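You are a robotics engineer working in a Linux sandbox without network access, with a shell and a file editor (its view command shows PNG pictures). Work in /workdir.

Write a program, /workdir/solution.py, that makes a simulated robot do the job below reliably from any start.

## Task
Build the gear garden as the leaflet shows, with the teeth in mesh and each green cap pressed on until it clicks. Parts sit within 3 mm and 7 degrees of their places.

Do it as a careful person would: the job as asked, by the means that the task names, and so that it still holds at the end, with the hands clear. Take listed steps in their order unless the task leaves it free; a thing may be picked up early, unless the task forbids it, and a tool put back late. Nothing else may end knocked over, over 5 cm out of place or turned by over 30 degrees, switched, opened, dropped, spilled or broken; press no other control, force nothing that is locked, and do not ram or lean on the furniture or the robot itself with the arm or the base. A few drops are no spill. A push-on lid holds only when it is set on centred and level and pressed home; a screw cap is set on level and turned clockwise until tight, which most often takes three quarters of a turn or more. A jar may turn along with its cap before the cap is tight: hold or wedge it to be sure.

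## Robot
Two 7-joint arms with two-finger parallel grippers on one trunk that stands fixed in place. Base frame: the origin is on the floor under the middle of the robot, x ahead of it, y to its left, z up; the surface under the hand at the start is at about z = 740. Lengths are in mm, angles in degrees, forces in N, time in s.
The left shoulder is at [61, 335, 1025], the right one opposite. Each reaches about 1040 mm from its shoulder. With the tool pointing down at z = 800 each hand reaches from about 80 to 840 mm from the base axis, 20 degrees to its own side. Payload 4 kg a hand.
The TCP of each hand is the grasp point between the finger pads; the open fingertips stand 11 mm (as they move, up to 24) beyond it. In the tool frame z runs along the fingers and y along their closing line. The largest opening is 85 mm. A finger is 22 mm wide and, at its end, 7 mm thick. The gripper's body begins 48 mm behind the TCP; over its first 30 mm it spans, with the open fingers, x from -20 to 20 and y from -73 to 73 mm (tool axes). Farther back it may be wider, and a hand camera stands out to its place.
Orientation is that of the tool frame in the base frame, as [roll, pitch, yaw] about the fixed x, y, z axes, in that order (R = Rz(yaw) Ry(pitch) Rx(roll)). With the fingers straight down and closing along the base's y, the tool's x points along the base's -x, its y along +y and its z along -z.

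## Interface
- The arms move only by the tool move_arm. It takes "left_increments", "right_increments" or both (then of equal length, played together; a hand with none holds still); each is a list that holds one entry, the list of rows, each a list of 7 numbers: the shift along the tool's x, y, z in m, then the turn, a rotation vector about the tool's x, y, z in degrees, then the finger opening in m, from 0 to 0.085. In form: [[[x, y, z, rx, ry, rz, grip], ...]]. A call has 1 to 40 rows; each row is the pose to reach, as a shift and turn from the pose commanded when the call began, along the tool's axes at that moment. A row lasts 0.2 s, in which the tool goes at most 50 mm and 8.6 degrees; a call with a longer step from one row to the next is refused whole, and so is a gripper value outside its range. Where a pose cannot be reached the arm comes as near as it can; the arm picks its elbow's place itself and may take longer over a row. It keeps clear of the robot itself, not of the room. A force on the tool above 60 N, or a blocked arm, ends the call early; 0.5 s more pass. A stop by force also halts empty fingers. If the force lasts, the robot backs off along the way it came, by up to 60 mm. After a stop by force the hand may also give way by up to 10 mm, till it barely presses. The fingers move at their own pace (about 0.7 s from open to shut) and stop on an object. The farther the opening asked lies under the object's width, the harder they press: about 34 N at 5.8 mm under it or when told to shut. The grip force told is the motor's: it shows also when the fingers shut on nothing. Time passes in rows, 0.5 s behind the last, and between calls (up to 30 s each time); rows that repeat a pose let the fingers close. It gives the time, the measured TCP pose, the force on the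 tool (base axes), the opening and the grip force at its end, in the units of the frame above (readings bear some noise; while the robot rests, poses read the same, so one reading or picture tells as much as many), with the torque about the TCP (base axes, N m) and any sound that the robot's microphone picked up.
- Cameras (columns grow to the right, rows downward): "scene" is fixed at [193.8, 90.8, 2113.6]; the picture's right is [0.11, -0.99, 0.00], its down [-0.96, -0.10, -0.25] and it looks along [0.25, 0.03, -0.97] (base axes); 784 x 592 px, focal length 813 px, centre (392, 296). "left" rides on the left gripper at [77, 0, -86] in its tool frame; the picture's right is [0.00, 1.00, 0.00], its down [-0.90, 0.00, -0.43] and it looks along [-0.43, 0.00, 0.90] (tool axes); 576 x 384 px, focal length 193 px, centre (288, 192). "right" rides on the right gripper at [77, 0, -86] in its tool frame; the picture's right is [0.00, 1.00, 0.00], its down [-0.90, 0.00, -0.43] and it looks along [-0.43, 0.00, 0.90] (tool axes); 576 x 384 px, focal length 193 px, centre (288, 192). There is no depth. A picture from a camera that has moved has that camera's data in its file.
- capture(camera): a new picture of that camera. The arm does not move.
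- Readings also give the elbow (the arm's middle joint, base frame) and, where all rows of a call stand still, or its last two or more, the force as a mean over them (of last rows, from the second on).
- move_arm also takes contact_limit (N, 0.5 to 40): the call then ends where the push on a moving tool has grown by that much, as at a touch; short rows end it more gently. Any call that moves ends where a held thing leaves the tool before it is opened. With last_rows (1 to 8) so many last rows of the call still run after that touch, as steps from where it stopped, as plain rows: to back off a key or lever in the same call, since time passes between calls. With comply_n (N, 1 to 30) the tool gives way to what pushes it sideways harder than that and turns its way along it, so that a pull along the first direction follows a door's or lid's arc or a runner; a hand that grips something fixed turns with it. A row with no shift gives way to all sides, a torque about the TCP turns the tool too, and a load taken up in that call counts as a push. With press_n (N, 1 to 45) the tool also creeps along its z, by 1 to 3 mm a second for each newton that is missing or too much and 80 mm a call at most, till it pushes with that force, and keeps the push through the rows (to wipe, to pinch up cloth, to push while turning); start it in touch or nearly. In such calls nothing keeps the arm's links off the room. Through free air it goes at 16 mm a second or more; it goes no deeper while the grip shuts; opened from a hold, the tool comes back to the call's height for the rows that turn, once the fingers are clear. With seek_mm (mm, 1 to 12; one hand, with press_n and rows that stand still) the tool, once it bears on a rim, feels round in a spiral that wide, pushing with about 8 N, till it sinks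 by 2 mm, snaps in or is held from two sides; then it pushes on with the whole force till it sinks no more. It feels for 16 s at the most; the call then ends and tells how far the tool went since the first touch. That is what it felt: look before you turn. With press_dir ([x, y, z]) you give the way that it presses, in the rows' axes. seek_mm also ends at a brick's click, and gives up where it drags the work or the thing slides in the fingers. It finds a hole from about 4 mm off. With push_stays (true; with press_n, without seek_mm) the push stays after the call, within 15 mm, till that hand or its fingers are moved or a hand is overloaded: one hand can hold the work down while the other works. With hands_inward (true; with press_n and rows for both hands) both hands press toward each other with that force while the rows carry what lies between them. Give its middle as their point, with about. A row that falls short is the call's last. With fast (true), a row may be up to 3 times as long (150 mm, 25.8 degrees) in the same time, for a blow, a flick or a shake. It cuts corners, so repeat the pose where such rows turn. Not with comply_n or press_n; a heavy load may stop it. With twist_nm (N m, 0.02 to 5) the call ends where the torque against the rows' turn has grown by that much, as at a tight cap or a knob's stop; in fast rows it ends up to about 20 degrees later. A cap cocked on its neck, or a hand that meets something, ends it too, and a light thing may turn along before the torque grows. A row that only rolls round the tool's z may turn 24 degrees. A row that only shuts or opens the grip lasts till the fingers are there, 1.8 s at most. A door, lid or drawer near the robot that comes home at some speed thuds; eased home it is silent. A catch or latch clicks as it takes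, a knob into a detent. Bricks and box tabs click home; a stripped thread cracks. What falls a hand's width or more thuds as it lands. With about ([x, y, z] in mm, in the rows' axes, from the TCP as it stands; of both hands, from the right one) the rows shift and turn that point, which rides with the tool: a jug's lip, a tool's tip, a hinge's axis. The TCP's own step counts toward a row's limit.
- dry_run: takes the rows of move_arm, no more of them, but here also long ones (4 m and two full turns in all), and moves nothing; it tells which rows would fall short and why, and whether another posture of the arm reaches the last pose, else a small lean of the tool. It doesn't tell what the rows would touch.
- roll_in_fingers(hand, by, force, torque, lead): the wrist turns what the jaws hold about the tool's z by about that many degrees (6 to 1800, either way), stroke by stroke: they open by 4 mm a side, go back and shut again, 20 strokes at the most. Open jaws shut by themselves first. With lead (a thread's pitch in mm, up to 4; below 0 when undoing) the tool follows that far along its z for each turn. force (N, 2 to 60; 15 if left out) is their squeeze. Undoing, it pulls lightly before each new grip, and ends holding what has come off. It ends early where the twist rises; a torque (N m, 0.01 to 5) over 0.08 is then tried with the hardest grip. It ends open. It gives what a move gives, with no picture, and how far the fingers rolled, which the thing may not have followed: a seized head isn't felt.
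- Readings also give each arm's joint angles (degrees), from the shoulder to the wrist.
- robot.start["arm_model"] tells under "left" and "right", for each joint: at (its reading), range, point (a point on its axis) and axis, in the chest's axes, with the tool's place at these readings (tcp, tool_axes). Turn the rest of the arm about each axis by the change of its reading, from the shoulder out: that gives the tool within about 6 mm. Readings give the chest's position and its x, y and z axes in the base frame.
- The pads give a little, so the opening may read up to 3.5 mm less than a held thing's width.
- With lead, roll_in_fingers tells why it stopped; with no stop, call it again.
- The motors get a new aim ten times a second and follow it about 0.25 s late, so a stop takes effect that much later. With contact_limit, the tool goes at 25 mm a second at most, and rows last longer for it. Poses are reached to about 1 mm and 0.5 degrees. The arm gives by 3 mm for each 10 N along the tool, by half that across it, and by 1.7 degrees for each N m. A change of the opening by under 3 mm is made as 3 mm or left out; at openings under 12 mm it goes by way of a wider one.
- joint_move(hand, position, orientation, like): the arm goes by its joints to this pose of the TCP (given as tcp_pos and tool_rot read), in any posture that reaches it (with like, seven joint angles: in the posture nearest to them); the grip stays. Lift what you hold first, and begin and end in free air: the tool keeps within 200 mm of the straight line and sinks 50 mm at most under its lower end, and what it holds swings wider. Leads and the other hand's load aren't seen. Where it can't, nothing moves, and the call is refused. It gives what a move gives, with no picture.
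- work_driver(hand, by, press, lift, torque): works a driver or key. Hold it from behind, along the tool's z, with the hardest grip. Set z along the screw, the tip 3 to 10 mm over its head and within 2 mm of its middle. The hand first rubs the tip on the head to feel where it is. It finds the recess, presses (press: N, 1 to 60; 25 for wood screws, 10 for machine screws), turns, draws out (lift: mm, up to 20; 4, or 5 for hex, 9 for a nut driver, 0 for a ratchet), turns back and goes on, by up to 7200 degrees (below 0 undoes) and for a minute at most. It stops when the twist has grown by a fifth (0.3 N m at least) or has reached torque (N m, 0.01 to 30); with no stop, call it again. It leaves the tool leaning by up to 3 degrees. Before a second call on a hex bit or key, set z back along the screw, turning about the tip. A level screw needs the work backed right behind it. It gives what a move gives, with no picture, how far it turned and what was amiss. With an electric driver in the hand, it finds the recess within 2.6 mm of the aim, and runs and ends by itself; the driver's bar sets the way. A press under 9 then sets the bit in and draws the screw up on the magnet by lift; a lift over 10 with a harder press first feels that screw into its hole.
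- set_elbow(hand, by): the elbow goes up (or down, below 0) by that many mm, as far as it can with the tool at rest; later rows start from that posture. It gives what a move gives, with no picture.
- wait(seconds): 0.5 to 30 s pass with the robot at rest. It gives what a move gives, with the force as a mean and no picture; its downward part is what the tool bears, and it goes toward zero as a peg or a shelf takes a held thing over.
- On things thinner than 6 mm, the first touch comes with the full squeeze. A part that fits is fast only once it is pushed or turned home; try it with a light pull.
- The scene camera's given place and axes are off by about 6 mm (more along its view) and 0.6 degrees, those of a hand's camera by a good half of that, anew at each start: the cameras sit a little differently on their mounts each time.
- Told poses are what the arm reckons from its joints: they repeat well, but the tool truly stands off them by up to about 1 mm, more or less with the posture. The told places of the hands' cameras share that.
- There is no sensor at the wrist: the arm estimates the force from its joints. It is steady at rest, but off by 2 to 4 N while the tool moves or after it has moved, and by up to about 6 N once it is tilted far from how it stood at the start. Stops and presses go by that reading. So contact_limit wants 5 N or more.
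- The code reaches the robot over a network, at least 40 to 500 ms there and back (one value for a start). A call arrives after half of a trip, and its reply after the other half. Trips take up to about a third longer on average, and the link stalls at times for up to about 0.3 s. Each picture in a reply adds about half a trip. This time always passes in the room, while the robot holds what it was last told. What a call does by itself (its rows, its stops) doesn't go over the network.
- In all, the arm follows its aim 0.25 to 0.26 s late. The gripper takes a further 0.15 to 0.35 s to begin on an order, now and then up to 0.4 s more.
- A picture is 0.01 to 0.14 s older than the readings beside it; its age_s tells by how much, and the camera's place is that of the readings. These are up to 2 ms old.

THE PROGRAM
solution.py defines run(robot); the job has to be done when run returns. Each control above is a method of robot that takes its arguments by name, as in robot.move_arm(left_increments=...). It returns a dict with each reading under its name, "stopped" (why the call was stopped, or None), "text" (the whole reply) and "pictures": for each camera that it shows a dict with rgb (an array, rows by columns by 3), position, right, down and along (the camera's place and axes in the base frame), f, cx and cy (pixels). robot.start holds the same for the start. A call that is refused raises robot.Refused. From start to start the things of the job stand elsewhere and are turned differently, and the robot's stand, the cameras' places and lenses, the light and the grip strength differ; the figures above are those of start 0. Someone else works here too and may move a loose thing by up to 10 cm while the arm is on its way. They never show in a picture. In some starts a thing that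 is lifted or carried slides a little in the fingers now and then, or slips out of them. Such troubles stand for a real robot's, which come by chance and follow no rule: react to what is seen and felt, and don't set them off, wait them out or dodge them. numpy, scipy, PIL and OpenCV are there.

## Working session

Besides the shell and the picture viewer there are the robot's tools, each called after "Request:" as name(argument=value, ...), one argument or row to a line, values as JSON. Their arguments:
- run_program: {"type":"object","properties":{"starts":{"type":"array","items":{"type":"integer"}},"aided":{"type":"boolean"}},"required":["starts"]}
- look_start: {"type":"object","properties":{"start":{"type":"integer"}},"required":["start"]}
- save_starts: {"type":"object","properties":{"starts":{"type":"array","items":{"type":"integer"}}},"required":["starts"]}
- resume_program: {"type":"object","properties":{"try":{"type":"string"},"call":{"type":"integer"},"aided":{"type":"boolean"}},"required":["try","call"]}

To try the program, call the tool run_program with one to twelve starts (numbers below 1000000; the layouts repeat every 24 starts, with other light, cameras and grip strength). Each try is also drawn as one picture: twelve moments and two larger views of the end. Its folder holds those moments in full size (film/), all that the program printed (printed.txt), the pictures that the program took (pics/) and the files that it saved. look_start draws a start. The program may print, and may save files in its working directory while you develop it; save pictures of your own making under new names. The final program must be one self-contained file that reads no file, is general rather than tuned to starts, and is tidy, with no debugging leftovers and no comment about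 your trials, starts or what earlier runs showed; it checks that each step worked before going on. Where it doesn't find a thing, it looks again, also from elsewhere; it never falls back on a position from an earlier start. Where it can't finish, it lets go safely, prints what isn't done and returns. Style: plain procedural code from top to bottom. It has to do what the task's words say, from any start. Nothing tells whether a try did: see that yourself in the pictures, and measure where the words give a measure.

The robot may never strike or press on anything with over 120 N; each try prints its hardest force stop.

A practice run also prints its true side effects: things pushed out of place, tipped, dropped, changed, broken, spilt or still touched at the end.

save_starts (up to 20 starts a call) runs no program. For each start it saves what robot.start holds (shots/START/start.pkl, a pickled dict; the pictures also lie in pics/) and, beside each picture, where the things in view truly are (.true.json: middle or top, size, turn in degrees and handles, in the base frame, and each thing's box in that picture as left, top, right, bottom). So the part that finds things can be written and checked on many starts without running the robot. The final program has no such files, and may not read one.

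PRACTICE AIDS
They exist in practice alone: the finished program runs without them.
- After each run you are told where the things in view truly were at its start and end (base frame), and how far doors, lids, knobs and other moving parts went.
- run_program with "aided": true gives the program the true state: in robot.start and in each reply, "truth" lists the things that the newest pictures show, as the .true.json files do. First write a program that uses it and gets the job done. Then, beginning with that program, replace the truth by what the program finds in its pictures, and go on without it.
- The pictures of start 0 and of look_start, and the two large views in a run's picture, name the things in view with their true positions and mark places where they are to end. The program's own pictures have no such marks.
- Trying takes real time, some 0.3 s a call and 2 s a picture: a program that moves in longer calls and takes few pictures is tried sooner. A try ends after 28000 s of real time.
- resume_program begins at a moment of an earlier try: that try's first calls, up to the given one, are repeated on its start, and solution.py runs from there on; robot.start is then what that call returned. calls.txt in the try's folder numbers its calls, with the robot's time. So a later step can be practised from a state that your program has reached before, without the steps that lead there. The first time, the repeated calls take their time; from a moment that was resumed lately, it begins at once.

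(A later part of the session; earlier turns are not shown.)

```bash
cd /workdir && ls && cat mk.sh && wc -l src/*.py && grep -n '\["board"\]' src/*.py
```

```text
dev
mk.sh
pics
runs
shots
solution.py
src
src_031
src_hub
start0
#!/bin/sh
cd /workdir; cat src/*.py $1 > solution.py; python -m py_compile solution.py && rm -rf __pycache__
   161 src/a_head.py
   195 src/b_motion.py
    85 src/c_camera.py
   116 src/d_board.py
   158 src/e_shapes.py
    72 src/f_fit.py
   311 src/g_find.py
   322 src/h_plan.py
   381 src/i_look.py
   384 src/j_work.py
  2185 total
src/g_find.py:59:    table, board = state["table"], state["board"]
src/g_find.py:151:    by_a_seat = np.linalg.norm((hole_places(state["board"]) - place)[:, :2], axis=1).min() < 15
src/g_find.py:158:            feet.append(state["board"][0][2] + SEAT_LEVEL[kind])
src/h_plan.py:178:    targets = [compose(state[hand]["board"], pose) for pose in goal["poses"]]
src/h_plan.py:224:        phase = wrap(heading(state["board"][1].T @ other["pose"][1][:, 0]) - line, 360 / TEETH[other["kind"]])
src/h_plan.py:245:    table, middle = state["table"], state["board"][0]
src/h_plan.py:268:            poses.append(compose(invert(state["board"]), pose_about(kind, spot + UP * rest, axes)))
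src/h_plan.py:287:            then = first and best_plan(kind, compose(state["board"], lying["poses"][0]), onward, room, {}, 12)
src/h_plan.py:310:    seats = hole_places(state["board"])[seat_goal(kind)["holes"], :2]
src/i_look.py:84:    near, far = np.linalg.norm(line) < 450, place[0] > state["board"][0][0] + 100
src/i_look.py:107:    return [state["board"][0] + [x - shift, y + shift * np.sign(y), 0]
src/i_look.py:231:    off = middle_of(part) - centre_of(part["kind"], compose(state["board"], seat_pose(part["kind"], hole)))
src/i_look.py:241:            part["pose"] = compose(state["board"], seat_pose(part["kind"], part["hole"]))
src/i_look.py:258:    return "left" if place[1] > state["board"][0][1] - 130 else "right"
src/i_look.py:301:    middle = centre_of(kind, compose(state["board"], seat_pose(kind, hole)))
src/i_look.py:313:    for hole, place in enumerate(hole_places(state["board"])):
src/i_look.py:360:        close = calibration_views(hand, state["board"])
src/i_look.py:362:        if calibrate(hand, close + views, state["board"]):
src/i_look.py:372:    state["board"] = locate_board()
src/j_work.py:150:    board = state[hand]["board"]
src/j_work.py:185:    target = compose(state[hand]["board"], seat)[0]
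```

```bash
cd /workdir && cat src/a_head.py src/b_motion.py src/c_camera.py
```

```text
"""Builds the gear garden: six axles, six gears in mesh, the daisy and six caps.

Lengths are in mm and angles in degrees. A pose is a pair (position, rotation matrix).
A part's own frame has its origin in the middle of its foot and z along its axis.
"""
from collections import Counter
from functools import cache
from itertools import product

import cv2
import numpy as np
from scipy import ndimage
from scipy.optimize import least_squares
from scipy.spatial.transform import Rotation

HANDS = ("left", "right")
UP = np.array([0.0, 0.0, 1.0])

# The robot.
UPPER_ARM, FOREARM, WRIST_TO_TCP = 420.7, 314.5, 309.0
CAMERA_AT = np.array([77.0, 0.0, -86.0])
CAMERA_AXES = np.array([[0.0, -0.9027, -0.4303], [1.0, 0.0, 0.0], [0.0, -0.4303, 0.9027]])
TOOL_DOWN = np.diag([-1.0, 1.0, -1.0])
# How far the arm's aim sinks under the tool for each newton that it presses with.
ARM_GIVE = 0.7
# Three edges of an open finger's pad that the hand camera sees against the background (tool axes).
PAD_EDGES = np.array([[[9.3, 43.8, 10], [9.3, 47.5, 10]], [[8, 42.36, 10], [-6, 42.36, 10]],
                      [[-10.5, 42.63, 5], [-10.5, 42.63, -20]]])
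# A finger as three blocks: half width, thickness, and from how far behind its tip to how far.
FINGER_BLOCKS = ((11, 8, 0, 10), (12, 13, 10, 24), (14, 18, 24, 37))
# Corners of the boxes round the gripper's body, its base, the camera and the wrist (tool axes).
HAND_BOXES = (((-20, -73, -78), (20, 73, -48)), ((-38, -38, -130), (38, 38, -78)), ((-50, -30, -130), (70, 30, -90)),
              ((68, -16, -124), (104, 16, -79)), ((-48, -45, -165), (70, 45, -130)), ((-48, -48, -300), (48, 48, -165)))

# The kit. Holes are given from the board's middle; x runs from the grass to the sky.
BOARD_SIZE, GRASS_LENGTH = (160.0, 280.0), 272.0
BOARD_HEIGHT, MAT_HEIGHT, RACK_HEIGHT = 22.0, 9.0, 21.0
HOLES = np.array([[-10.0, 103.05], [28.95, 70.1], [13.1, 26.9], [42.65, -8.3], [21.15, -54.45], [-5.1, -103.75]])
HOLE_RADIUS = 4.0
RACK_HOLES = np.array(list(product((-25.0, 25.0), (-45.0, 0.0, 45.0))))
LEAFLET_HEIGHT, LEAFLET_LEAN = 260.0, 15.0
GEAR_ON_HOLE = ("red", "yellow", "blue", "orange", "purple", "pink")
TEETH = dict(red=12, yellow=8, blue=10, orange=8, purple=12, pink=10, daisy=8)
MODULE, GEAR_BODY, HUB_RADIUS, BORE_RADIUS = 5.0, 12.0, 12.0, 6.0
TOOTH_FLANK = np.array([[-6.0, 2.9], [-3.0, 3.45], [0.0, 3.2], [2.0, 2.4], [4.0, 1.3]])
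KNOB_AT, KNOB_RADIUS, KNOB_TOP = 20.0, 4.5, 42.0
PETAL_AT, PETAL_RADIUS = 15.2, 7.45
PEG_LENGTH, COLLAR_RADIUS, COLLAR_TOP, SHAFT_TOP = 13.0, 10.0, 17.0, 42.0
HEIGHT = dict(axle=50.0, cap=17.0, daisy=8.0, red=24.0, yellow=24.0, blue=16.0, orange=24.0, purple=24.0, pink=24.0)
# Radius and height along the outside of the turned parts, from the middle of the foot to the middle of the top.
PROFILE = dict(
    axle=np.array([[0, 0], [3.2, 0], [3.9, 0.8], [3.9, PEG_LENGTH], [COLLAR_RADIUS, PEG_LENGTH],
                   [COLLAR_RADIUS, COLLAR_TOP], [5.9, COLLAR_TOP], [5.9, 40.5], [4.5, SHAFT_TOP], [3, SHAFT_TOP],
                   [3, 49], [2, 50], [0, 50]]),
    cap=np.array([[0, 0], [10, 0], [10, 13], [9.3, 15], [7.5, 16.2], [0, 17]]))
PAINT = dict(axle=(180, 145, 110), cap=(80, 150, 102), daisy=(232, 236, 240), red=(190, 72, 70), yellow=(218, 183, 65),
             blue=(67, 117, 197), orange=(243, 149, 76), purple=(113, 81, 166), pink=(233, 157, 192), mat=(78, 83, 94))
BUILDING_ORDER = ("axle",) * 6 + ("blue", "yellow", "red", "orange", "purple", "pink", "daisy") + ("cap",) * 6
SEAT_LEVEL = dict(axle=-PEG_LENGTH, daisy=20.0, cap=30.5, **dict.fromkeys(GEAR_ON_HOLE, 4.0))
# How a part is held: its width there, the opening to ask for, and the stretch of its axis that the pads may cover.
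HOLD = dict(dict.fromkeys(GEAR_ON_HOLE, (21.0, 15.0, 2.5, 12.0)), daisy=(40.8, 37.5, 0.0, 8.0),
            axle=(11.8, 0.0, 19.5, 41.0), cap=(20.0, 0.0, 0.5, 13.5))
# A gear may crack if squeezed across, so it is pinched by two teeth, with the pads this far from its axis.
PINCH_AT = dict(red=26.3, yellow=14.3, blue=20.5, orange=14.3, purple=26.3, pink=20.5)
# If the fingers close farther than this, the card is giving way, and other teeth have to be taken.
LEAST_PINCH = dict(red=20.2, yellow=18.2, blue=19.8, orange=18.2, purple=20.2, pink=19.8)
MOST_LEAN = dict(dict.fromkeys(TEETH, 45.0), axle=72.0, cap=56.0)
LYING_TILT = dict(axle=100.0, cap=90.0)
# A cap rests on its foot, its side, its rounded shoulder or its top.
CAP_RESTS, SELF_RIGHTING_TILT = (0, 90, 118, 180), 16.0
# The share of a part's outline that the pictures have to show for it to count as seen.
ENOUGH = dict(dict.fromkeys(GEAR_ON_HOLE, 0.35), daisy=0.45, cap=0.45, axle=0.35)
# How far over its seat a part stops at the least when it misses.
LEAST_MISS = dict(dict.fromkeys(GEAR_ON_HOLE, 10.0), axle=PEG_LENGTH, daisy=8.0, cap=6.5)
# What to try after a miss: shifts along and across the finger pads or, on a neighbour's teeth, turns in teeth.
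SHIFTS = ((1.5, 0), (-1.5, 0), (0.75, 1.3), (-0.75, -1.3), (0.75, -1.3), (-0.75, 1.3), (3, 0), (-3, 0),
          (4.5, 0), (-4.5, 0), (2.25, 1.3), (-2.25, -1.3), (2.25, -1.3), (-2.25, 1.3), (0, 2.6), (0, -2.6))
TOOTH_TURNS = (0.12, -0.12, 0.25, -0.25, 0.38, -0.38)
TOUCH = 5.5
MOST_TRIES = 12
PRESSING_FORCES = (10.0, 16.0, 22.0, 28.0, 34.0, 40.0, 45.0)
NAMES = dict({name: name + " gear" for name in GEAR_ON_HOLE}, axle="axle", cap="cap", daisy="daisy")

# Camera side, lean and camera height for the pictures that set a hand camera right.
CALIBRATION_POSES = ((0, 10, 190), (65, 0, 165), (125, 0, 165), (60, 25, 175), (0, -15, 150), (-60, 25, 175),
                     (-65, 0, 165), (-125, 0, 165))
# The camera's height for a first survey of the table; shifts and heights for further ones.
SURVEY_HEIGHT, FURTHER_SURVEYS = 215.0, ((50, 195.0), (0, 170.0), (25, 240.0), (75, 170.0), (-25, 195.0), (0, 215.0))
TABLE_HEIGHT, TRAVEL_HEIGHT, WORK_AREA_HALF_WIDTH = 740.0, 88.0, 480.0
MAP_CORNER, MAP_SIZE = np.array([100.0, -700.0]), (1000, 1600)

state = {}


class Trouble(Exception):
    """A step went wrong; the hands have to be freed and the scene looked at again."""


SETBACKS = (Trouble, ValueError, LookupError, StopIteration, cv2.error)


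# ---------------------------------------------------------------- geometry

def unit(v):
    v = np.asarray(v, float)
    return v / np.maximum(np.linalg.norm(v, axis=-1, keepdims=True), 1e-9)


def turn(vector):
    return Rotation.from_rotvec(np.asarray(vector, float), degrees=True).as_matrix()


def turn_vector(matrix):
    return Rotation.from_matrix(matrix).as_rotvec(degrees=True)


def wrap(angle, period=360.0):
    return (angle + period / 2) % period - period / 2


def heading(v):
    return float(np.degrees(np.arctan2(v[1], v[0])))


def level(angle):
    return np.array([np.cos(np.radians(angle)), np.sin(np.radians(angle)), 0.0])


def angle_between(a, b):
    return float(np.degrees(np.arccos(np.clip(np.dot(unit(a), unit(b)), -1, 1))))


def swing(a, b):
    """The shortest rotation vector that takes direction a to direction b."""
    axis = np.cross(a, b)
    if np.linalg.norm(axis) < 1e-9:
        axis = np.cross(a, [0.36, 0.48, 0.8])
    return unit(axis) * angle_between(a, b)


def compose(a, b):
    return a[0] + a[1] @ b[0], a[1] @ b[1]


def invert(a):
    return -a[1].T @ a[0], a[1].T


def raised(pose, by):
    return pose[0] + by * UP, pose[1]


def tool_axes(side, lean=0.0):
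    """Tool axes with the camera towards that heading; a positive lean lifts the camera."""
    return turn(UP * (side - 180)) @ turn([0, lean, 0]) @ TOOL_DOWN


def camera_side(axes):
    return heading(np.cross(UP, axes[:, 1]))


# ---------------------------------------------------------------- arms

def tip_depth(gap):
    """How far the fingertips stand beyond the TCP at that opening."""
    return float(np.interp(gap, [0, 12, 24, 40, 55, 70, 85], [24.2, 24.5, 24.2, 22.8, 20.0, 16.2, 11.1]))


def arm_lines(hand, poses):
    """The lines from the shoulder to the wrist and to the elbow, for one pose or many, with the elbow up."""
    wrist = poses[0] - WRIST_TO_TCP * poses[1][..., 2] - state[hand]["shoulder"]
    along = unit(wrist)
    span = np.clip(np.linalg.norm(wrist, axis=-1, keepdims=True), 200.0, UPPER_ARM + FOREARM - 1)
    ahead = (UPPER_ARM ** 2 - FOREARM ** 2 + span ** 2) / (2 * span)
    return wrist, ahead * along + np.sqrt(UPPER_ARM ** 2 - ahead ** 2) * unit(UP - along[..., 2:] * along)


def with_offsets(hand, pose, offsets):
    """Where the tool gets from a pose with nine small offsets: turns of the arm's first six joints and a shift."""
    wrist, elbow = arm_lines(hand, pose)
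    hinge, forearm = np.cross(UP, wrist), wrist - elbow
    turns = unit([UP, hinge, elbow, hinge, forearm, np.cross(forearm, pose[1][:, 2])]) * offsets[:6, None]
    levers = pose[0] - state[hand]["shoulder"] - np.array([0 * UP] * 3 + [elbow, wrist, wrist])
    return pose[0] + np.radians(np.cross(turns, levers).sum(0)) + offsets[6:], turn(turns.sum(0)) @ pose[1]


def told(hand):
    """The tool's pose as the arm reckons it from its joints."""
    reply = state["reply"]
    return (np.array(reply[hand + "_tcp_pos"], float),
            Rotation.from_euler("xyz", reply[hand + "_tool_rot"], degrees=True).as_matrix())


def measured(hand):
    return with_offsets(hand, told(hand), state[hand]["offsets"])


def gap_of(hand):
    return float(state["reply"][hand + "_finger_gap"])


def squeeze_of(hand):
    return float(state["reply"][hand + "_gripper_force"])


def begin(robot):
    state.clear()
    state.update(robot=robot, reply=robot.start, parts=[], lost_at=[], blocks=[], rack_holes=[], busy="left", heard="",
                 at_work=None, failures=[], surveys=0)
    for hand in HANDS:
        chest = np.array(robot.start["chest position"], float)
        state[hand] = dict(aim=told(hand), trust=1, grip=85.0, shunned=[], load=None, side=1.0 if hand == "left" else -1.0,
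                           mount=np.zeros(6), offsets=np.zeros(9), gains=np.ones(3),
                           shoulder=chest + robot.start["arm_model"][hand]["point"][1])


def posture(hand, poses):
    """Reach, wrist bend and wrist twist that the arm needs for one pose or many."""
    wrist, elbow = arm_lines(hand, poses)
    across, aside, ahead = (np.sum(unit(wrist - elbow) * axis, -1) for axis in np.moveaxis(poses[1], -1, 0))
    return np.linalg.norm(wrist, axis=-1), np.degrees(np.arccos(np.clip(ahead, -1, 1))), np.degrees(np.arctan2(-aside, across))


def strain(hand, poses):
    """Zero for an easy pose, above one for a pose that the arm should not be asked for."""
    reach, bend, twist = posture(hand, poses)
    other, wrist = HANDS[hand == "left"], poses[0] - WRIST_TO_TCP * poses[1][..., 2]
    from_hand = np.minimum(*(np.linalg.norm((point - rest_pose(other)[0])[..., :2], axis=-1) for point in (poses[0], wrist)))
    from_shoulder = np.linalg.norm(wrist - state[other]["shoulder"], axis=-1)
    return np.max([0 * reach, (reach - 690) / 32, (400 - reach) / 90, (bend - 95) / 17, (45 - bend) / 33,
                   (abs(twist) - 105) / 60, (300 - from_hand) / 80, (280 - from_shoulder) / 100], 0)


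def path_between(hand, start, twist, goal, step, turn_step):
    """Poses along a straight line; the tool turns the way round that the wrist allows."""
    tilts, yaws = [], []
    for pose in (start, goal):
        tilts.append(swing(-UP, pose[1][:, 2]))
        yaws.append(heading((turn(-tilts[-1]) @ pose[1])[:, 0]))
    shoulder = state[hand]["shoulder"]
    sweep = wrap(heading(goal[0] - shoulder) - heading(start[0] - shoulder))
    yaw = wrap(yaws[1] - yaws[0])
    if abs(yaw) > 25:
        expected = twist - posture(hand, goal)[2] + sweep
        yaw = expected + wrap(yaw - expected)
    tilt = tilts[1] - tilts[0]
    count = int(np.ceil(max(1e-3, np.linalg.norm(goal[0] - start[0]) / step,
                            np.hypot(np.linalg.norm(tilt), yaw) / turn_step)))
    poses = [(start[0] + t * (goal[0] - start[0]),
              turn(tilts[0] + t * tilt) @ turn(UP * (yaws[0] + t * yaw - 180)) @ TOOL_DOWN)
             for t in np.arange(1, count + 1) / count]
    return poses, twist + sweep - yaw


def path_through(hand, goals, step, turn_step):
    start = state[hand]["aim"]
    twist = state[hand]["side"] * state["reply"][hand + "_joint angles"][6]
    poses = []
    for goal in goals:
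        leg, twist = path_between(hand, start, twist, goal, step, turn_step)
        poses += leg
        start = goal
    return poses


def rows_for(hand, poses):
    """The poses as rows of move_arm; a turn goes on past half a circle instead of jumping back."""
    (origin, axes), *poses = (with_offsets(hand, pose, -state[hand]["offsets"]) for pose in [state[hand]["aim"], *poses])
    rows, before = [], np.zeros(3)
    for position, turned in poses:
        vector = turn_vector(axes.T @ turned)
        before = min(vector, vector - 360 * unit(vector), key=lambda option: np.linalg.norm(option - before))
        rows.append([float(v) for v in (*(axes.T @ (position - origin) / 1000), *before, state[hand]["grip"] / 1000)])
    return [rows]


def send(hand, poses, free, **options):
    """One call of move_arm, keeping track of the pose that the arm is aiming at."""
    arm = state[hand]
    try:
        reply = state["reply"] = state["robot"].move_arm(**{hand + "_increments": rows_for(hand, poses)}, **options)
    except state["robot"].Refused as refusal:
        raise Trouble("a move was refused: %s" % refusal)
    state["heard"] += " ".join(line for line in reply["text"].splitlines() if line.startswith("heard"))
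    aim, now = poses[-1], measured(hand)
    if reply["stopped"] or "press_n" in options or "comply_n" in options:
        arm["aim"], arm["trust"] = now, 0
    elif free and (arm["trust"] == 0 or np.linalg.norm(now[0] - aim[0]) < 2.5):
        arm["trust"] = min(arm["trust"] + 1, 3)
        share = 1 / arm["trust"]
        arm["aim"] = aim[0] + share * (now[0] - aim[0]), turn(share * turn_vector(now[1] @ aim[1].T)) @ aim[1]
    else:
        arm["aim"] = aim
    return reply


def move(hand, *goals, grip=None, step=45.0, turn_step=8.0):
    """Moves through free air and checks that the hand has arrived."""
    if grip is not None:
        state[hand]["grip"] = float(np.clip(grip, 0, 85))
    poses = path_through(hand, goals, step, turn_step) + [goals[-1]]
    for first in range(0, len(poses), 40):
        reply = send(hand, poses[first:first + 40], first + 40 >= len(poses))
        if reply["stopped"]:
            raise Trouble("the %s hand was stopped: %s" % (hand, reply["stopped"]))
    for _ in range(2):
        if np.linalg.norm(measured(hand)[0] - goals[-1][0]) < 2:
            return
        state[hand].update(aim=measured(hand), trust=0)
        send(hand, path_through(hand, goals[-1:], step, turn_step) + [goals[-1]], True)
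    if np.linalg.norm(measured(hand)[0] - goals[-1][0]) > 3:
        raise Trouble("the %s hand fell short of its goal" % hand)


def can_follow(hand, poses):
    """Asks the robot whether the arm could go through these poses."""
    poses = poses[::-int(np.ceil(len(poses) / 40))][::-1]
    try:
        reply = state["robot"].dry_run(**{hand + "_increments": rows_for(hand, poses)})
    except state["robot"].Refused:
        return False
    return "would fall short" not in reply["text"]


def lower(hand, pose, step=2.5, by_way_of=()):
    """Goes to a pose unless the hand touches something first. Gives how far above the pose it ended."""
    poses = path_through(hand, [*by_way_of, pose], step, 4.0) + [pose]
    for first in range(0, len(poses), 40):
        if send(hand, poses[first:first + 40], False, contact_limit=TOUCH)["stopped"]:
            break
    return measured(hand)[0][2] - pose[0][2]


def set_grip(hand, gap):
    state[hand]["grip"] = float(np.clip(gap, 0, 85))
    return send(hand, [state[hand]["aim"]] * 3, False)


def rest_pose(hand):
    return state[hand]["shoulder"] + [400, 155 * state[hand]["side"] + 30, -25], tool_axes(0)


def reset_posture(hand):
    """Takes an empty hand to its resting pose by the joints, so that the elbow ends up on top."""
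    position, axes = rest_pose(hand)
    angles = Rotation.from_matrix(axes).as_euler("xyz", degrees=True)
    try:
        state["reply"] = state["robot"].joint_move(
            hand=hand, position=[float(v) for v in position], orientation=[float(v) for v in angles],
            like=[0.0, 10.0, 0.0, 110.0, 0.0, 60.0, 0.0])
    except state["robot"].Refused:
        return False
    state[hand].update(aim=measured(hand), trust=0)
    return not state["reply"]["stopped"]


# ---------------------------------------------------------------- cameras

def place_camera(view, mount):
    position, axes = view["tool"]
    view["at"] = position + axes @ (CAMERA_AT + mount[:3])
    view["axes"] = axes @ CAMERA_AXES @ turn(mount[3:])
    return view


def placed(view, mount, offsets):
    """A copy of a view, placed as it would be with this camera mount and these joint offsets."""
    return place_camera(dict(view, tool=with_offsets(view["hand"], view["told"], offsets)), mount)


def make_view(hand, picture, pose, gap):
    view = dict(hand=hand, picture=picture, rgb=np.asarray(picture["rgb"], np.uint8), f=float(picture["f"]),
                centre=np.array([picture["cx"] - 0.5, picture["cy"] - 0.5]), told=pose, gap=gap)
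    return placed(view, state[hand]["mount"], state[hand]["offsets"])


def take_view(hand):
    picture = state["robot"].capture(camera=hand)["pictures"][hand]
    return make_view(hand, picture, told(hand), gap_of(hand))


def project(view, points):
    q = (points - view["at"]) @ view["axes"]
    return q[..., :2] / np.maximum(q[..., 2:], 1.0) * view["f"] + view["centre"]


def on_plane(view, pixels, z):
    """Where the rays through these pixels meet the level z."""
    flat = (np.asarray(pixels, float) - view["centre"]) / view["f"]
    rays = np.concatenate([flat, np.ones(flat.shape[:-1] + (1,))], -1) @ view["axes"].T
    return view["at"] + rays * ((z - view["at"][2]) / np.minimum(rays[..., 2:], -1e-3))


def sample(image, pixels):
    """The image at any array of pixel positions."""
    flat = np.asarray(pixels, np.float32).reshape(-1, 2)
    count = len(flat)
    flat = np.concatenate([flat, np.zeros((512 - count % 512, 2), np.float32)]).reshape(-1, 512, 2)
    values = cv2.remap(image, flat, None, cv2.INTER_LINEAR, borderMode=cv2.BORDER_REPLICATE)
    return values.reshape((-1,) + image.shape[2:])[:count].reshape(pixels.shape[:-1] + image.shape[2:])


def in_sight(view, points):
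    """Which points are inside the picture and not hidden by the hand's own fingers."""
    pixels = project(view, points)
    inside = np.all((pixels > 3) & (pixels < np.array(view["rgb"].shape[1::-1]) - 4), -1)
    position, axes = view["tool"]
    eye = (view["at"] - position) @ axes
    ray = (points - view["at"]) @ axes
    tip, half = tip_depth(view["gap"]), view["gap"] / 2
    with np.errstate(divide="ignore", invalid="ignore"):
        share = (14 - eye[0]) / ray[..., 0]
        between = abs(eye[1] + share * ray[..., 1]) < min(half - 0.6, 12)
        hidden = (share > 0) & (share < 1) & (eye[2] + share * ray[..., 2] < np.where(between, -42, tip - 37))
        for side in (-1, 1):
            near = (np.array([-12, side * (half - 0.6), tip - 40]) - eye) / ray
            far = (np.array([12.5, side * (half + 9), tip + 1.2]) - eye) / ray
            enter = np.minimum(near, far).max(-1)
            hidden |= (enter < np.maximum(near, far).min(-1)) & (enter > 0) & (enter < 1)
    return inside & ~hidden & ((points - view["at"]) @ view["axes"][:, 2] > 20)


def smooth(view):
    """The picture with less grain and without its camera's colour cast; what is burnt out stays white."""
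    if "smooth" not in view:
        gains = state[view["hand"]]["gains"]
        view["smooth"] = cv2.GaussianBlur(np.minimum(view["rgb"] * gains, 255 * gains.min()).astype(np.float32), (0, 0), 0.6)
    return view["smooth"]


def grid_points(low, high, z, pitch):
    x, y = np.meshgrid(np.arange(low[0], high[0], pitch), np.arange(low[1], high[1], pitch), indexing="ij")
    return np.stack([x, y, np.full(x.shape, float(z))], -1)


def camera_pose(target, side, lean, height, ahead=0.0):
    """The tool pose that has the camera that high over a target, which lies `ahead` towards the fingers."""
    axes = tool_axes(side, lean)
    return np.asarray(target, float) + height * UP + ahead * level(side) - axes @ CAMERA_AT, axes
```

```bash
cd /workdir && cat src/d_board.py src/e_shapes.py src/f_fit.py
```

```text
# ---------------------------------------------------------------- board and calibration

def board_outlines(view, z):
    """Poses that the board may have, judged by the strip of grass along its long side."""
    points = grid_points((250, -450), (950, 750), z, 2.0)
    r, g, b = np.moveaxis(sample(smooth(view), project(view, points)) + 1, -1, 0)
    for greenness in (1.2, 1.1, 1.35):
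        grass = in_sight(view, points) & (g > greenness * np.maximum(r, b))
        labels, count = ndimage.label(cv2.morphologyEx(grass.astype(np.uint8), cv2.MORPH_OPEN, np.ones((5, 5))))
        for label in range(1, count + 1):
            middle, size, angle = cv2.minAreaRect(points[labels == label][:, :2].astype(np.float32))
            if abs(max(size) - GRASS_LENGTH) < 20 and min(size) < 50:
                for extra in (0, 180):
                    axes = turn(UP * (angle + extra + (0 if size[0] < size[1] else 90)))
                    yield np.array([*middle, z]) + (BOARD_SIZE[0] / 2 - 4 - min(size) / 2) * axes[:, 0], axes


def board_from_holes(numbers, places):
    """The level pose of the board that puts these holes at these places."""
    model, places = HOLES[numbers], np.asarray(places)
    a, b = model - model.mean(0), places[:, :2] - places[:, :2].mean(0)
    axes = turn(UP * heading([np.sum(a * b), np.sum(a[:, 0] * b[:, 1] - a[:, 1] * b[:, 0])]))
    return places.mean(0) - axes @ [*model.mean(0), 0], axes


def find_board(view, z):
    for board in board_outlines(view, z):
        found = holes_in(view, board, 12)
        if len(found) >= 4:
            return board_from_holes(list(found), on_plane(view, list(found.values()), z))
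    return None


def holes_in(view, board, search):
    pixels = [find_hole(view, place, -board[1][:, 0], search) for place in hole_places(board)]
    return {number: pixel for number, pixel in enumerate(pixels) if pixel is not None}


def hole_places(board):
    return board[0] + np.c_[HOLES, np.zeros(len(HOLES))] @ board[1].T


def find_hole(view, place, stem, search):
    """The pixel of a hole's middle near the given place, or None. Its stem leaves it along `stem`."""
    blue = smooth(view)[..., 2].copy()
    grain = np.linalg.norm(place - view["at"]) / view["f"]
    spokes = np.array([level(a) for a in heading(stem) + np.linspace(45, 315, 25)])
    radii = np.arange(1.0, HOLE_RADIUS + 1.5 + 2.2 * grain, 0.1)
    shifts = grid_points((-search, -search), (search + 0.1, search + 0.1), 0, 1.0).reshape(-1, 1, 3)
    inner = sample(blue, project(view, place + shifts + 2 * spokes[::2])).max(1)
    outer = sample(blue, project(view, place + shifts + radii[-5] * spokes[::2])).min(1)
    middle = place + shifts[np.argmax((outer - inner) / (outer + 20)), 0]
    basis = np.c_[spokes[:, :2], np.ones(len(spokes))]
    for _ in range(3):
        profile = sample(blue, project(view, middle + spokes[:, None] * radii[:, None]))
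        dark, light = profile[:, :5].mean(1), profile[:, -8:].mean(1)
        if np.min(light - dark) < 15:
            return None
        radius = radii[0] + 0.1 * np.clip((light[:, None] - profile) / (light - dark)[:, None], -0.2, 1.2).sum(1)
        circle = np.linalg.lstsq(basis, radius, rcond=None)[0]
        middle = middle + [circle[0], circle[1], 0]
    is_round = np.std(radius - basis @ circle) < 0.1 + 0.2 * grain and abs(circle[2] - HOLE_RADIUS) < 0.4 + 0.5 * grain
    return project(view, middle) if is_round and in_sight(view, middle + 8 * spokes).all() else None


def pad_edges(views, mount):
    """Points on the open fingers' outline, where the pictures show them and the direction across each edge."""
    edges = np.concatenate([PAD_EDGES, PAD_EDGES * [1, -1, 1]])
    along = np.repeat(edges[:, 1] - edges[:, 0], 6, 0)
    points = np.repeat(edges[:, 0], 6, 0) + along * np.tile(np.linspace(0, 1, 6), 6)[:, None]
    camera = place_camera(dict(views[0], tool=(np.zeros(3), np.eye(3))), mount)
    backdrop = np.percentile([view["rgb"].mean(-1) for view in views], 75, axis=0).astype(np.float32)
    pixels = project(camera, points)
    across = unit(project(camera, points + unit(along)) - pixels)[:, ::-1] * [-1, 1]
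    steps = np.arange(-4, 4.01, 0.1)
    profile = sample(cv2.GaussianBlur(backdrop, (0, 0), 0.6), pixels[:, None] + across[:, None] * steps[:, None])
    slope = np.abs(ndimage.gaussian_filter1d(profile, 4, order=1, axis=1))
    return camera, points, pixels + across * steps[slope.argmax(1)][:, None], across


def colour_gains(views, board):
    """The gains that give the mat behind the board its own colour in these pictures."""
    points = board[0] + grid_points((110, -200), (191, 201), -BOARD_HEIGHT, 8.0) @ board[1].T
    seen = np.concatenate([sample(smooth(view), project(view, points))[in_sight(view, points)] for view in views]) + 1
    return PAINT["mat"] / (np.median(seen / seen[:, 1:2], 0) * np.percentile(seen[:, 1], 75))


def calibrate(hand, views, board):
    """Finds the camera's mount and colour cast and the arm's offsets; tells whether that worked.

    The left arm measures the board's pose, and the right arm is shifted to agree with it."""
    start = x = np.r_[np.zeros(15), board[0], heading(board[1][:, 0])]
    leeway = np.r_[[30] * 3, [3.5] * 3, [0.7] * 6, [0.01] * 3 + [1e3] * 4 if hand == "left" else [2] * 3 + [0.01] * 4]
    for search, with_pads in ((12, False), (4, False), (3, True), (3, True)):
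        views = [placed(view, x[:6], x[6:15]) for view in views]
        sights = [(view, holes_in(view, board, search)) for view in views]
        sights = [(view, list(found), np.array(list(found.values()))) for view, found in sights if found]
        if len(sights) < 5:
            return False
        camera, points, pixels, across = pad_edges(views, x[:6])

        def misfit(y):
            holes = hole_places((y[15:18], turn(UP * y[18])))
            errors = [(project(placed(view, y[:6], y[6:15]), holes[numbers]) - seen).ravel() for view, numbers, seen in sights]
            pads = np.sum((project(place_camera(camera, y[:6]), points) - pixels) * across, 1)
            return np.concatenate(errors + [with_pads * pads, (y - start) / leeway])

        fit = least_squares(misfit, x, loss="cauchy", f_scale=0.6)
        x, board = fit.x, (fit.x[15:18], turn(UP * fit.x[18]))
    if np.median(np.abs(fit.fun)) > 0.5:
        return False
    state.update(board=board, table=board[0][2] - MAT_HEIGHT - BOARD_HEIGHT)
    state[hand].update(mount=x[:6], offsets=x[6:15], gains=colour_gains(views, board))
    state[hand].update(aim=measured(hand), trust=0)
    return True

# ---------------------------------------------------------------- shapes

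def circle(radius, z, pitch):
    angles = np.linspace(0, 2 * np.pi, max(6, int(2 * np.pi * radius / pitch)), endpoint=False)
    return np.c_[radius * np.cos(angles), radius * np.sin(angles), np.full(len(angles), float(z))]


def spread(corners, pitch):
    """Evenly spaced points along a line through the corners, with the line's direction at each."""
    steps = np.diff(corners, axis=0)
    run = np.r_[0, np.cumsum(np.linalg.norm(steps, axis=1))]
    count = max(1, round(run[-1] / pitch))
    at = (np.arange(count) + 0.5) * run[-1] / count
    index = np.searchsorted(run, at) - 1
    return corners[index] + unit(steps)[index] * (at - run[index])[:, None], unit(steps)[index]


@cache
def rim_corners(kind):
    """The closed, anticlockwise outline of a gear's or the daisy's top face."""
    count = TEETH[kind]
    if kind == "daisy":
        angles = np.radians(np.linspace(-74, 74, 9))
        tooth = np.c_[PETAL_AT + PETAL_RADIUS * np.cos(angles), PETAL_RADIUS * np.sin(angles), np.full(9, HEIGHT[kind])]
    else:
        radius, half = MODULE * count / 2 + TOOTH_FLANK[:, 0], TOOTH_FLANK[:, 1]
        flank = np.c_[np.sqrt(radius ** 2 - half ** 2), half, np.full(len(half), GEAR_BODY)]
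        root = (radius[0] + 0.3) * level(180 / count) + GEAR_BODY * UP
        tooth = np.concatenate([flank * [1, -1, 1], flank[::-1], [root]])
    corners = np.concatenate([tooth @ turn(UP * 360 * i / count).T for i in range(count)])
    return np.concatenate([corners, corners[:1]])


@cache
def flat_edges(kind):
    """Points along the painted faces' edges, with the direction of each edge; the paint lies to its left."""
    bore = circle(BORE_RADIUS, HEIGHT[kind], 2.0)
    points, along = spread(rim_corners(kind), 2.4)
    return np.concatenate([points, bore]), np.concatenate([along, unit(np.cross(bore, UP))])


@cache
def turned_edges(kind):
    """The places where a turned part can show an outline: along its sides and round its rims."""
    profile = PROFILE[kind]
    steps = np.diff(profile, axis=0)
    normals = unit(steps[:, ::-1] * [1, -1])
    sides, rims = [], []
    for i in range(len(steps)):
        if steps[i, 1] > 1.2:
            sides += [(*point, *normals[i]) for point in spread(profile[i:i + 2], 2.0)[0]]
        if i and steps[i - 1, 0] * steps[i, 1] > steps[i - 1, 1] * steps[i, 0]:
            for point in circle(*profile[i], 1.6):
                outward = unit(point * [1, 1, 0])
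                rims.append([point, np.cross(UP, outward)] + [outward * n[0] + UP * n[1] for n in normals[i - 1:i + 1]])
    return np.array(sides), np.array(rims)


def inside_part(kind, points):
    radius, z = np.hypot(points[..., 0], points[..., 1]), points[..., 2]
    if kind in PROFILE:
        profile = PROFILE[kind]
        return radius < np.interp(z, profile[:, 1] + 1e-4 * np.arange(len(profile)), profile[:, 0]) - 0.05
    inside = (radius < HUB_RADIUS + 0.8) & (z > GEAR_BODY) & (z < HEIGHT[kind])
    if kind == "red":
        inside |= (np.hypot(points[..., 0] - KNOB_AT, points[..., 1]) < KNOB_RADIUS + 0.8) & (z < KNOB_TOP)
    return inside


def outline(kind, pose, eye):
    """Points on a part's outline as seen from the eye, with the outward direction across the outline."""
    eye = (eye - pose[0]) @ pose[1]
    if kind in PROFILE:
        sides, rims = turned_edges(kind)
        facing = np.sum(rims[:, 2:] * (eye - rims[:, :1]), -1)
        rims = rims[facing[:, 0] * facing[:, 1] < 0]
        across = unit(np.cross(rims[:, 1], eye - rims[:, 0]))
        across *= np.sign(np.sum(across * (rims[:, 2] + rims[:, 3]), 1))[:, None]
        cosine = (sides[:, 0] + sides[:, 3] / sides[:, 2] * (sides[:, 1] - eye[2])) / (np.hypot(*eye[:2]) + 1e-6)
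        sides, angle = np.tile(sides[abs(cosine) < 1], (2, 1)), np.arccos(cosine[abs(cosine) < 1])
        angle = np.arctan2(eye[1], eye[0]) + np.r_[angle, -angle]
        outward = np.c_[np.cos(angle), np.sin(angle), 0 * angle]
        points = np.concatenate([rims[:, 0], outward * sides[:, :1] + UP * sides[:, 1:2]])
        across = np.concatenate([across, outward * sides[:, 2:3] + UP * sides[:, 3:]])
        reach = np.arange(-45.0, 46.0, 2.0) * (kind == "axle")
    else:
        points, along = flat_edges(kind)
        across = unit(np.cross(along, eye - points))
        reach = np.arange(1.0, 38.0, 3.0)
    rays = (points + 0.6 * across)[:, None] + unit(eye - points)[:, None] * reach[:, None]
    shown = ~inside_part(kind, rays).any(1)
    return pose[0] + points[shown] @ pose[1].T, across[shown] @ pose[1].T


@cache
def surface(kind):
    """Points all over a part."""
    if kind in PROFILE:
        return np.concatenate([circle(r, z, 0.9) for r, z in spread(PROFILE[kind], 0.9)[0]])
    rim = spread(rim_corners(kind), 0.9)[0]
    points = [rim * [share, share, 1] for share in np.arange(1.0, 0.3, -0.03)] + [rim * [1, 1, 0], rim * [1, 1, 0.5]]
    points += [circle(r, HEIGHT[kind], 0.9) for r in np.arange(HUB_RADIUS, BORE_RADIUS, -0.8)]
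    points += [circle(HUB_RADIUS, z, 0.9) for z in np.arange(GEAR_BODY, HEIGHT[kind], 2.0)]
    if kind == "red":
        points += [circle(r, z, 0.9) + [KNOB_AT, 0, 0] for r in (1, 2.2, 3.4, KNOB_RADIUS)
                   for z in np.arange(KNOB_TOP, GEAR_BODY, -2.0)]
    return np.concatenate(points)


def radius_of(kind):
    return np.linalg.norm(surface(kind)[:, :2], axis=1).max()


def centre_of(kind, pose):
    return pose[0] + pose[1][:, 2] * HEIGHT[kind] / 2


def middle_of(part):
    return centre_of(part["kind"], part["pose"])


def points_on(part, every=1):
    return part["pose"][0] + surface(part["kind"])[::every] @ part["pose"][1].T


def pose_about(kind, centre, axes):
    return centre - axes[:, 2] * HEIGHT[kind] / 2, axes


def tilt_of(pose):
    return angle_between(pose[1][:, 2], UP)


# ---------------------------------------------------------------- what stands on the table

def map_cells(points):
    cells = np.rint(points[..., :2] - MAP_CORNER).astype(int)
    return np.clip(cells[..., 0], 0, MAP_SIZE[0] - 1), np.clip(cells[..., 1], 0, MAP_SIZE[1] - 1)


def height_map(without=(), with_parts=True):
    """The height of everything that is known, at a pitch of 1 mm."""
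    heights = np.full(MAP_SIZE, state["table"], np.float32)
    for corners, top in sorted(state["blocks"], key=lambda block: block[1]):
        cv2.fillConvexPoly(heights, np.rint(corners[:, 1::-1] - MAP_CORNER[::-1]).astype(np.int32), float(top))
    for part in state["parts"] if with_parts else ():
        if not any(part is other for other in without):
            points = points_on(part)
            np.maximum.at(heights, map_cells(points), points[:, 2].astype(np.float32))
    return heights


def in_the_open(points, eye, heights):
    """Which points have nothing that is known between them and the eye."""
    rays = points[:, None] + unit(eye - points)[:, None] * np.arange(1.5, 80.0, 2.5)[:, None]
    return np.all(rays[..., 2] > heights[map_cells(rays)] - 1.5, 1)


# ---------------------------------------------------------------- fitting a shape to pictures

def paint_image(view, kind):
    """The picture as an image in which this kind of part stands out; for turned parts it keeps three channels."""
    if view.get("paint_of") != kind:
        paint = np.array(PAINT[kind], float)
        tint = unit(paint - paint.mean())
        if kind in PROFILE:
            weights = (np.eye(3) + (2.5 if kind == "cap" else 1.0) * np.outer(tint, tint)) / 1.5
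        else:
            weights = np.array([0.5, 0, 0.5]) if kind == "daisy" else 1.5 * tint
        view.update(paint_of=kind, paint=smooth(view) @ weights.astype(np.float32))
    return view["paint"]


def edge_offsets(view, kind, pose, search, heights):
    """For each visible outline point: where it is, the way across, how far off the picture's edge lies, how clear."""
    points, across = outline(kind, pose, view["at"])
    grain = np.linalg.norm(pose[0] - view["at"]) / view["f"]
    shown = in_sight(view, points + 1.2 * grain * across)
    if heights is not None:
        shown &= in_the_open(points + 0.8 * across, view["at"], heights)
    points, across = points[shown], across[shown]
    if len(points) < 8:
        return None
    steps = np.arange(-search - 1.0, search + 1.01, 0.25)
    along = np.cross(across, unit(view["at"] - points))
    lines = points[:, None] + across[:, None] * (grain * steps)[:, None]
    image = paint_image(view, kind)
    left, right = (sample(image, project(view, lines + side * grain * along[:, None])) for side in (-0.6, 0.6))
    profile = (left + right) / 2
    slope, skew = profile[:, :-6] - profile[:, 6:], 1.25 * (left - right)[:, 3:-3]
    if kind in PROFILE:
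        slope, skew = np.linalg.norm(slope, axis=-1), np.linalg.norm(skew, axis=-1)
    light = sample(smooth(view), project(view, points)).max(-1, keepdims=True) + 30
    contrast = np.maximum(slope - 1.2 * abs(skew), 0) / light
    clearness = contrast / (contrast + 0.04)
    is_peak = (slope[:, 1:-1] >= slope[:, :-2]) & (slope[:, 1:-1] > slope[:, 2:])
    merit = is_peak * (clearness * contrast ** 0.25)[:, 1:-1] * np.exp(-(steps[4:-4] / search) ** 2)
    rows, best = np.arange(len(points)), merit.argmax(1) + 1
    before, at, after = (slope[rows, best + i] for i in (-1, 0, 1))
    offset = steps[best + 3] + 0.125 * np.clip((after - before) / np.maximum(2 * at - before - after, 1e-6), -1, 1)
    return points, across, offset * grain, clearness[rows, best] * (merit.max(1) > 0), grain


def fit_pose(kind, pose, views, heights, searches=(3.0, 2.0, 1.5, 1.25), leeway=(8, 8, 8, 15, 15, 15), frame=None):
    """Moves a part's outline onto the edges in the pictures. Gives the pose and how well the pictures bear it out.

    The leeway tells how far it may shift along and turn about the frame's axes."""
    frame = np.eye(3) if frame is None else frame
    stiffness = np.diag(1 / np.square(leeway))
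    moved, support = np.zeros(6), 0.0
    for search in searches:
        found = [edge_offsets(view, kind, pose, search, heights) for view in views]
        found = [edges for edges in found if edges is not None]
        if not found:
            return pose, 0.0
        points, across, offset, clearness = (np.concatenate([edges[i] for edges in found]) for i in range(4))
        grain = np.concatenate([np.full(len(edges[0]), edges[4]) for edges in found])
        centre = centre_of(kind, pose)
        slopes = np.c_[across @ frame, np.radians(np.cross(points - centre, across) @ frame)]
        step = np.zeros(6)
        for width in (0.7, 0.45, 0.3):
            error = (offset - slopes @ step) / grain
            weight = clearness / (1 + (error / (width * search)) ** 2) ** 2 / grain ** 2
            step = np.linalg.solve(slopes.T * weight @ slopes + stiffness, slopes.T * weight @ offset - stiffness @ moved)
        moved += step
        pose = pose_about(kind, centre + frame @ step[:3], turn(frame @ step[3:]) @ pose[1])
        support = float(np.mean(clearness * np.exp(-((offset - slopes @ step) / grain / 0.9) ** 2)))
    return pose, support
```

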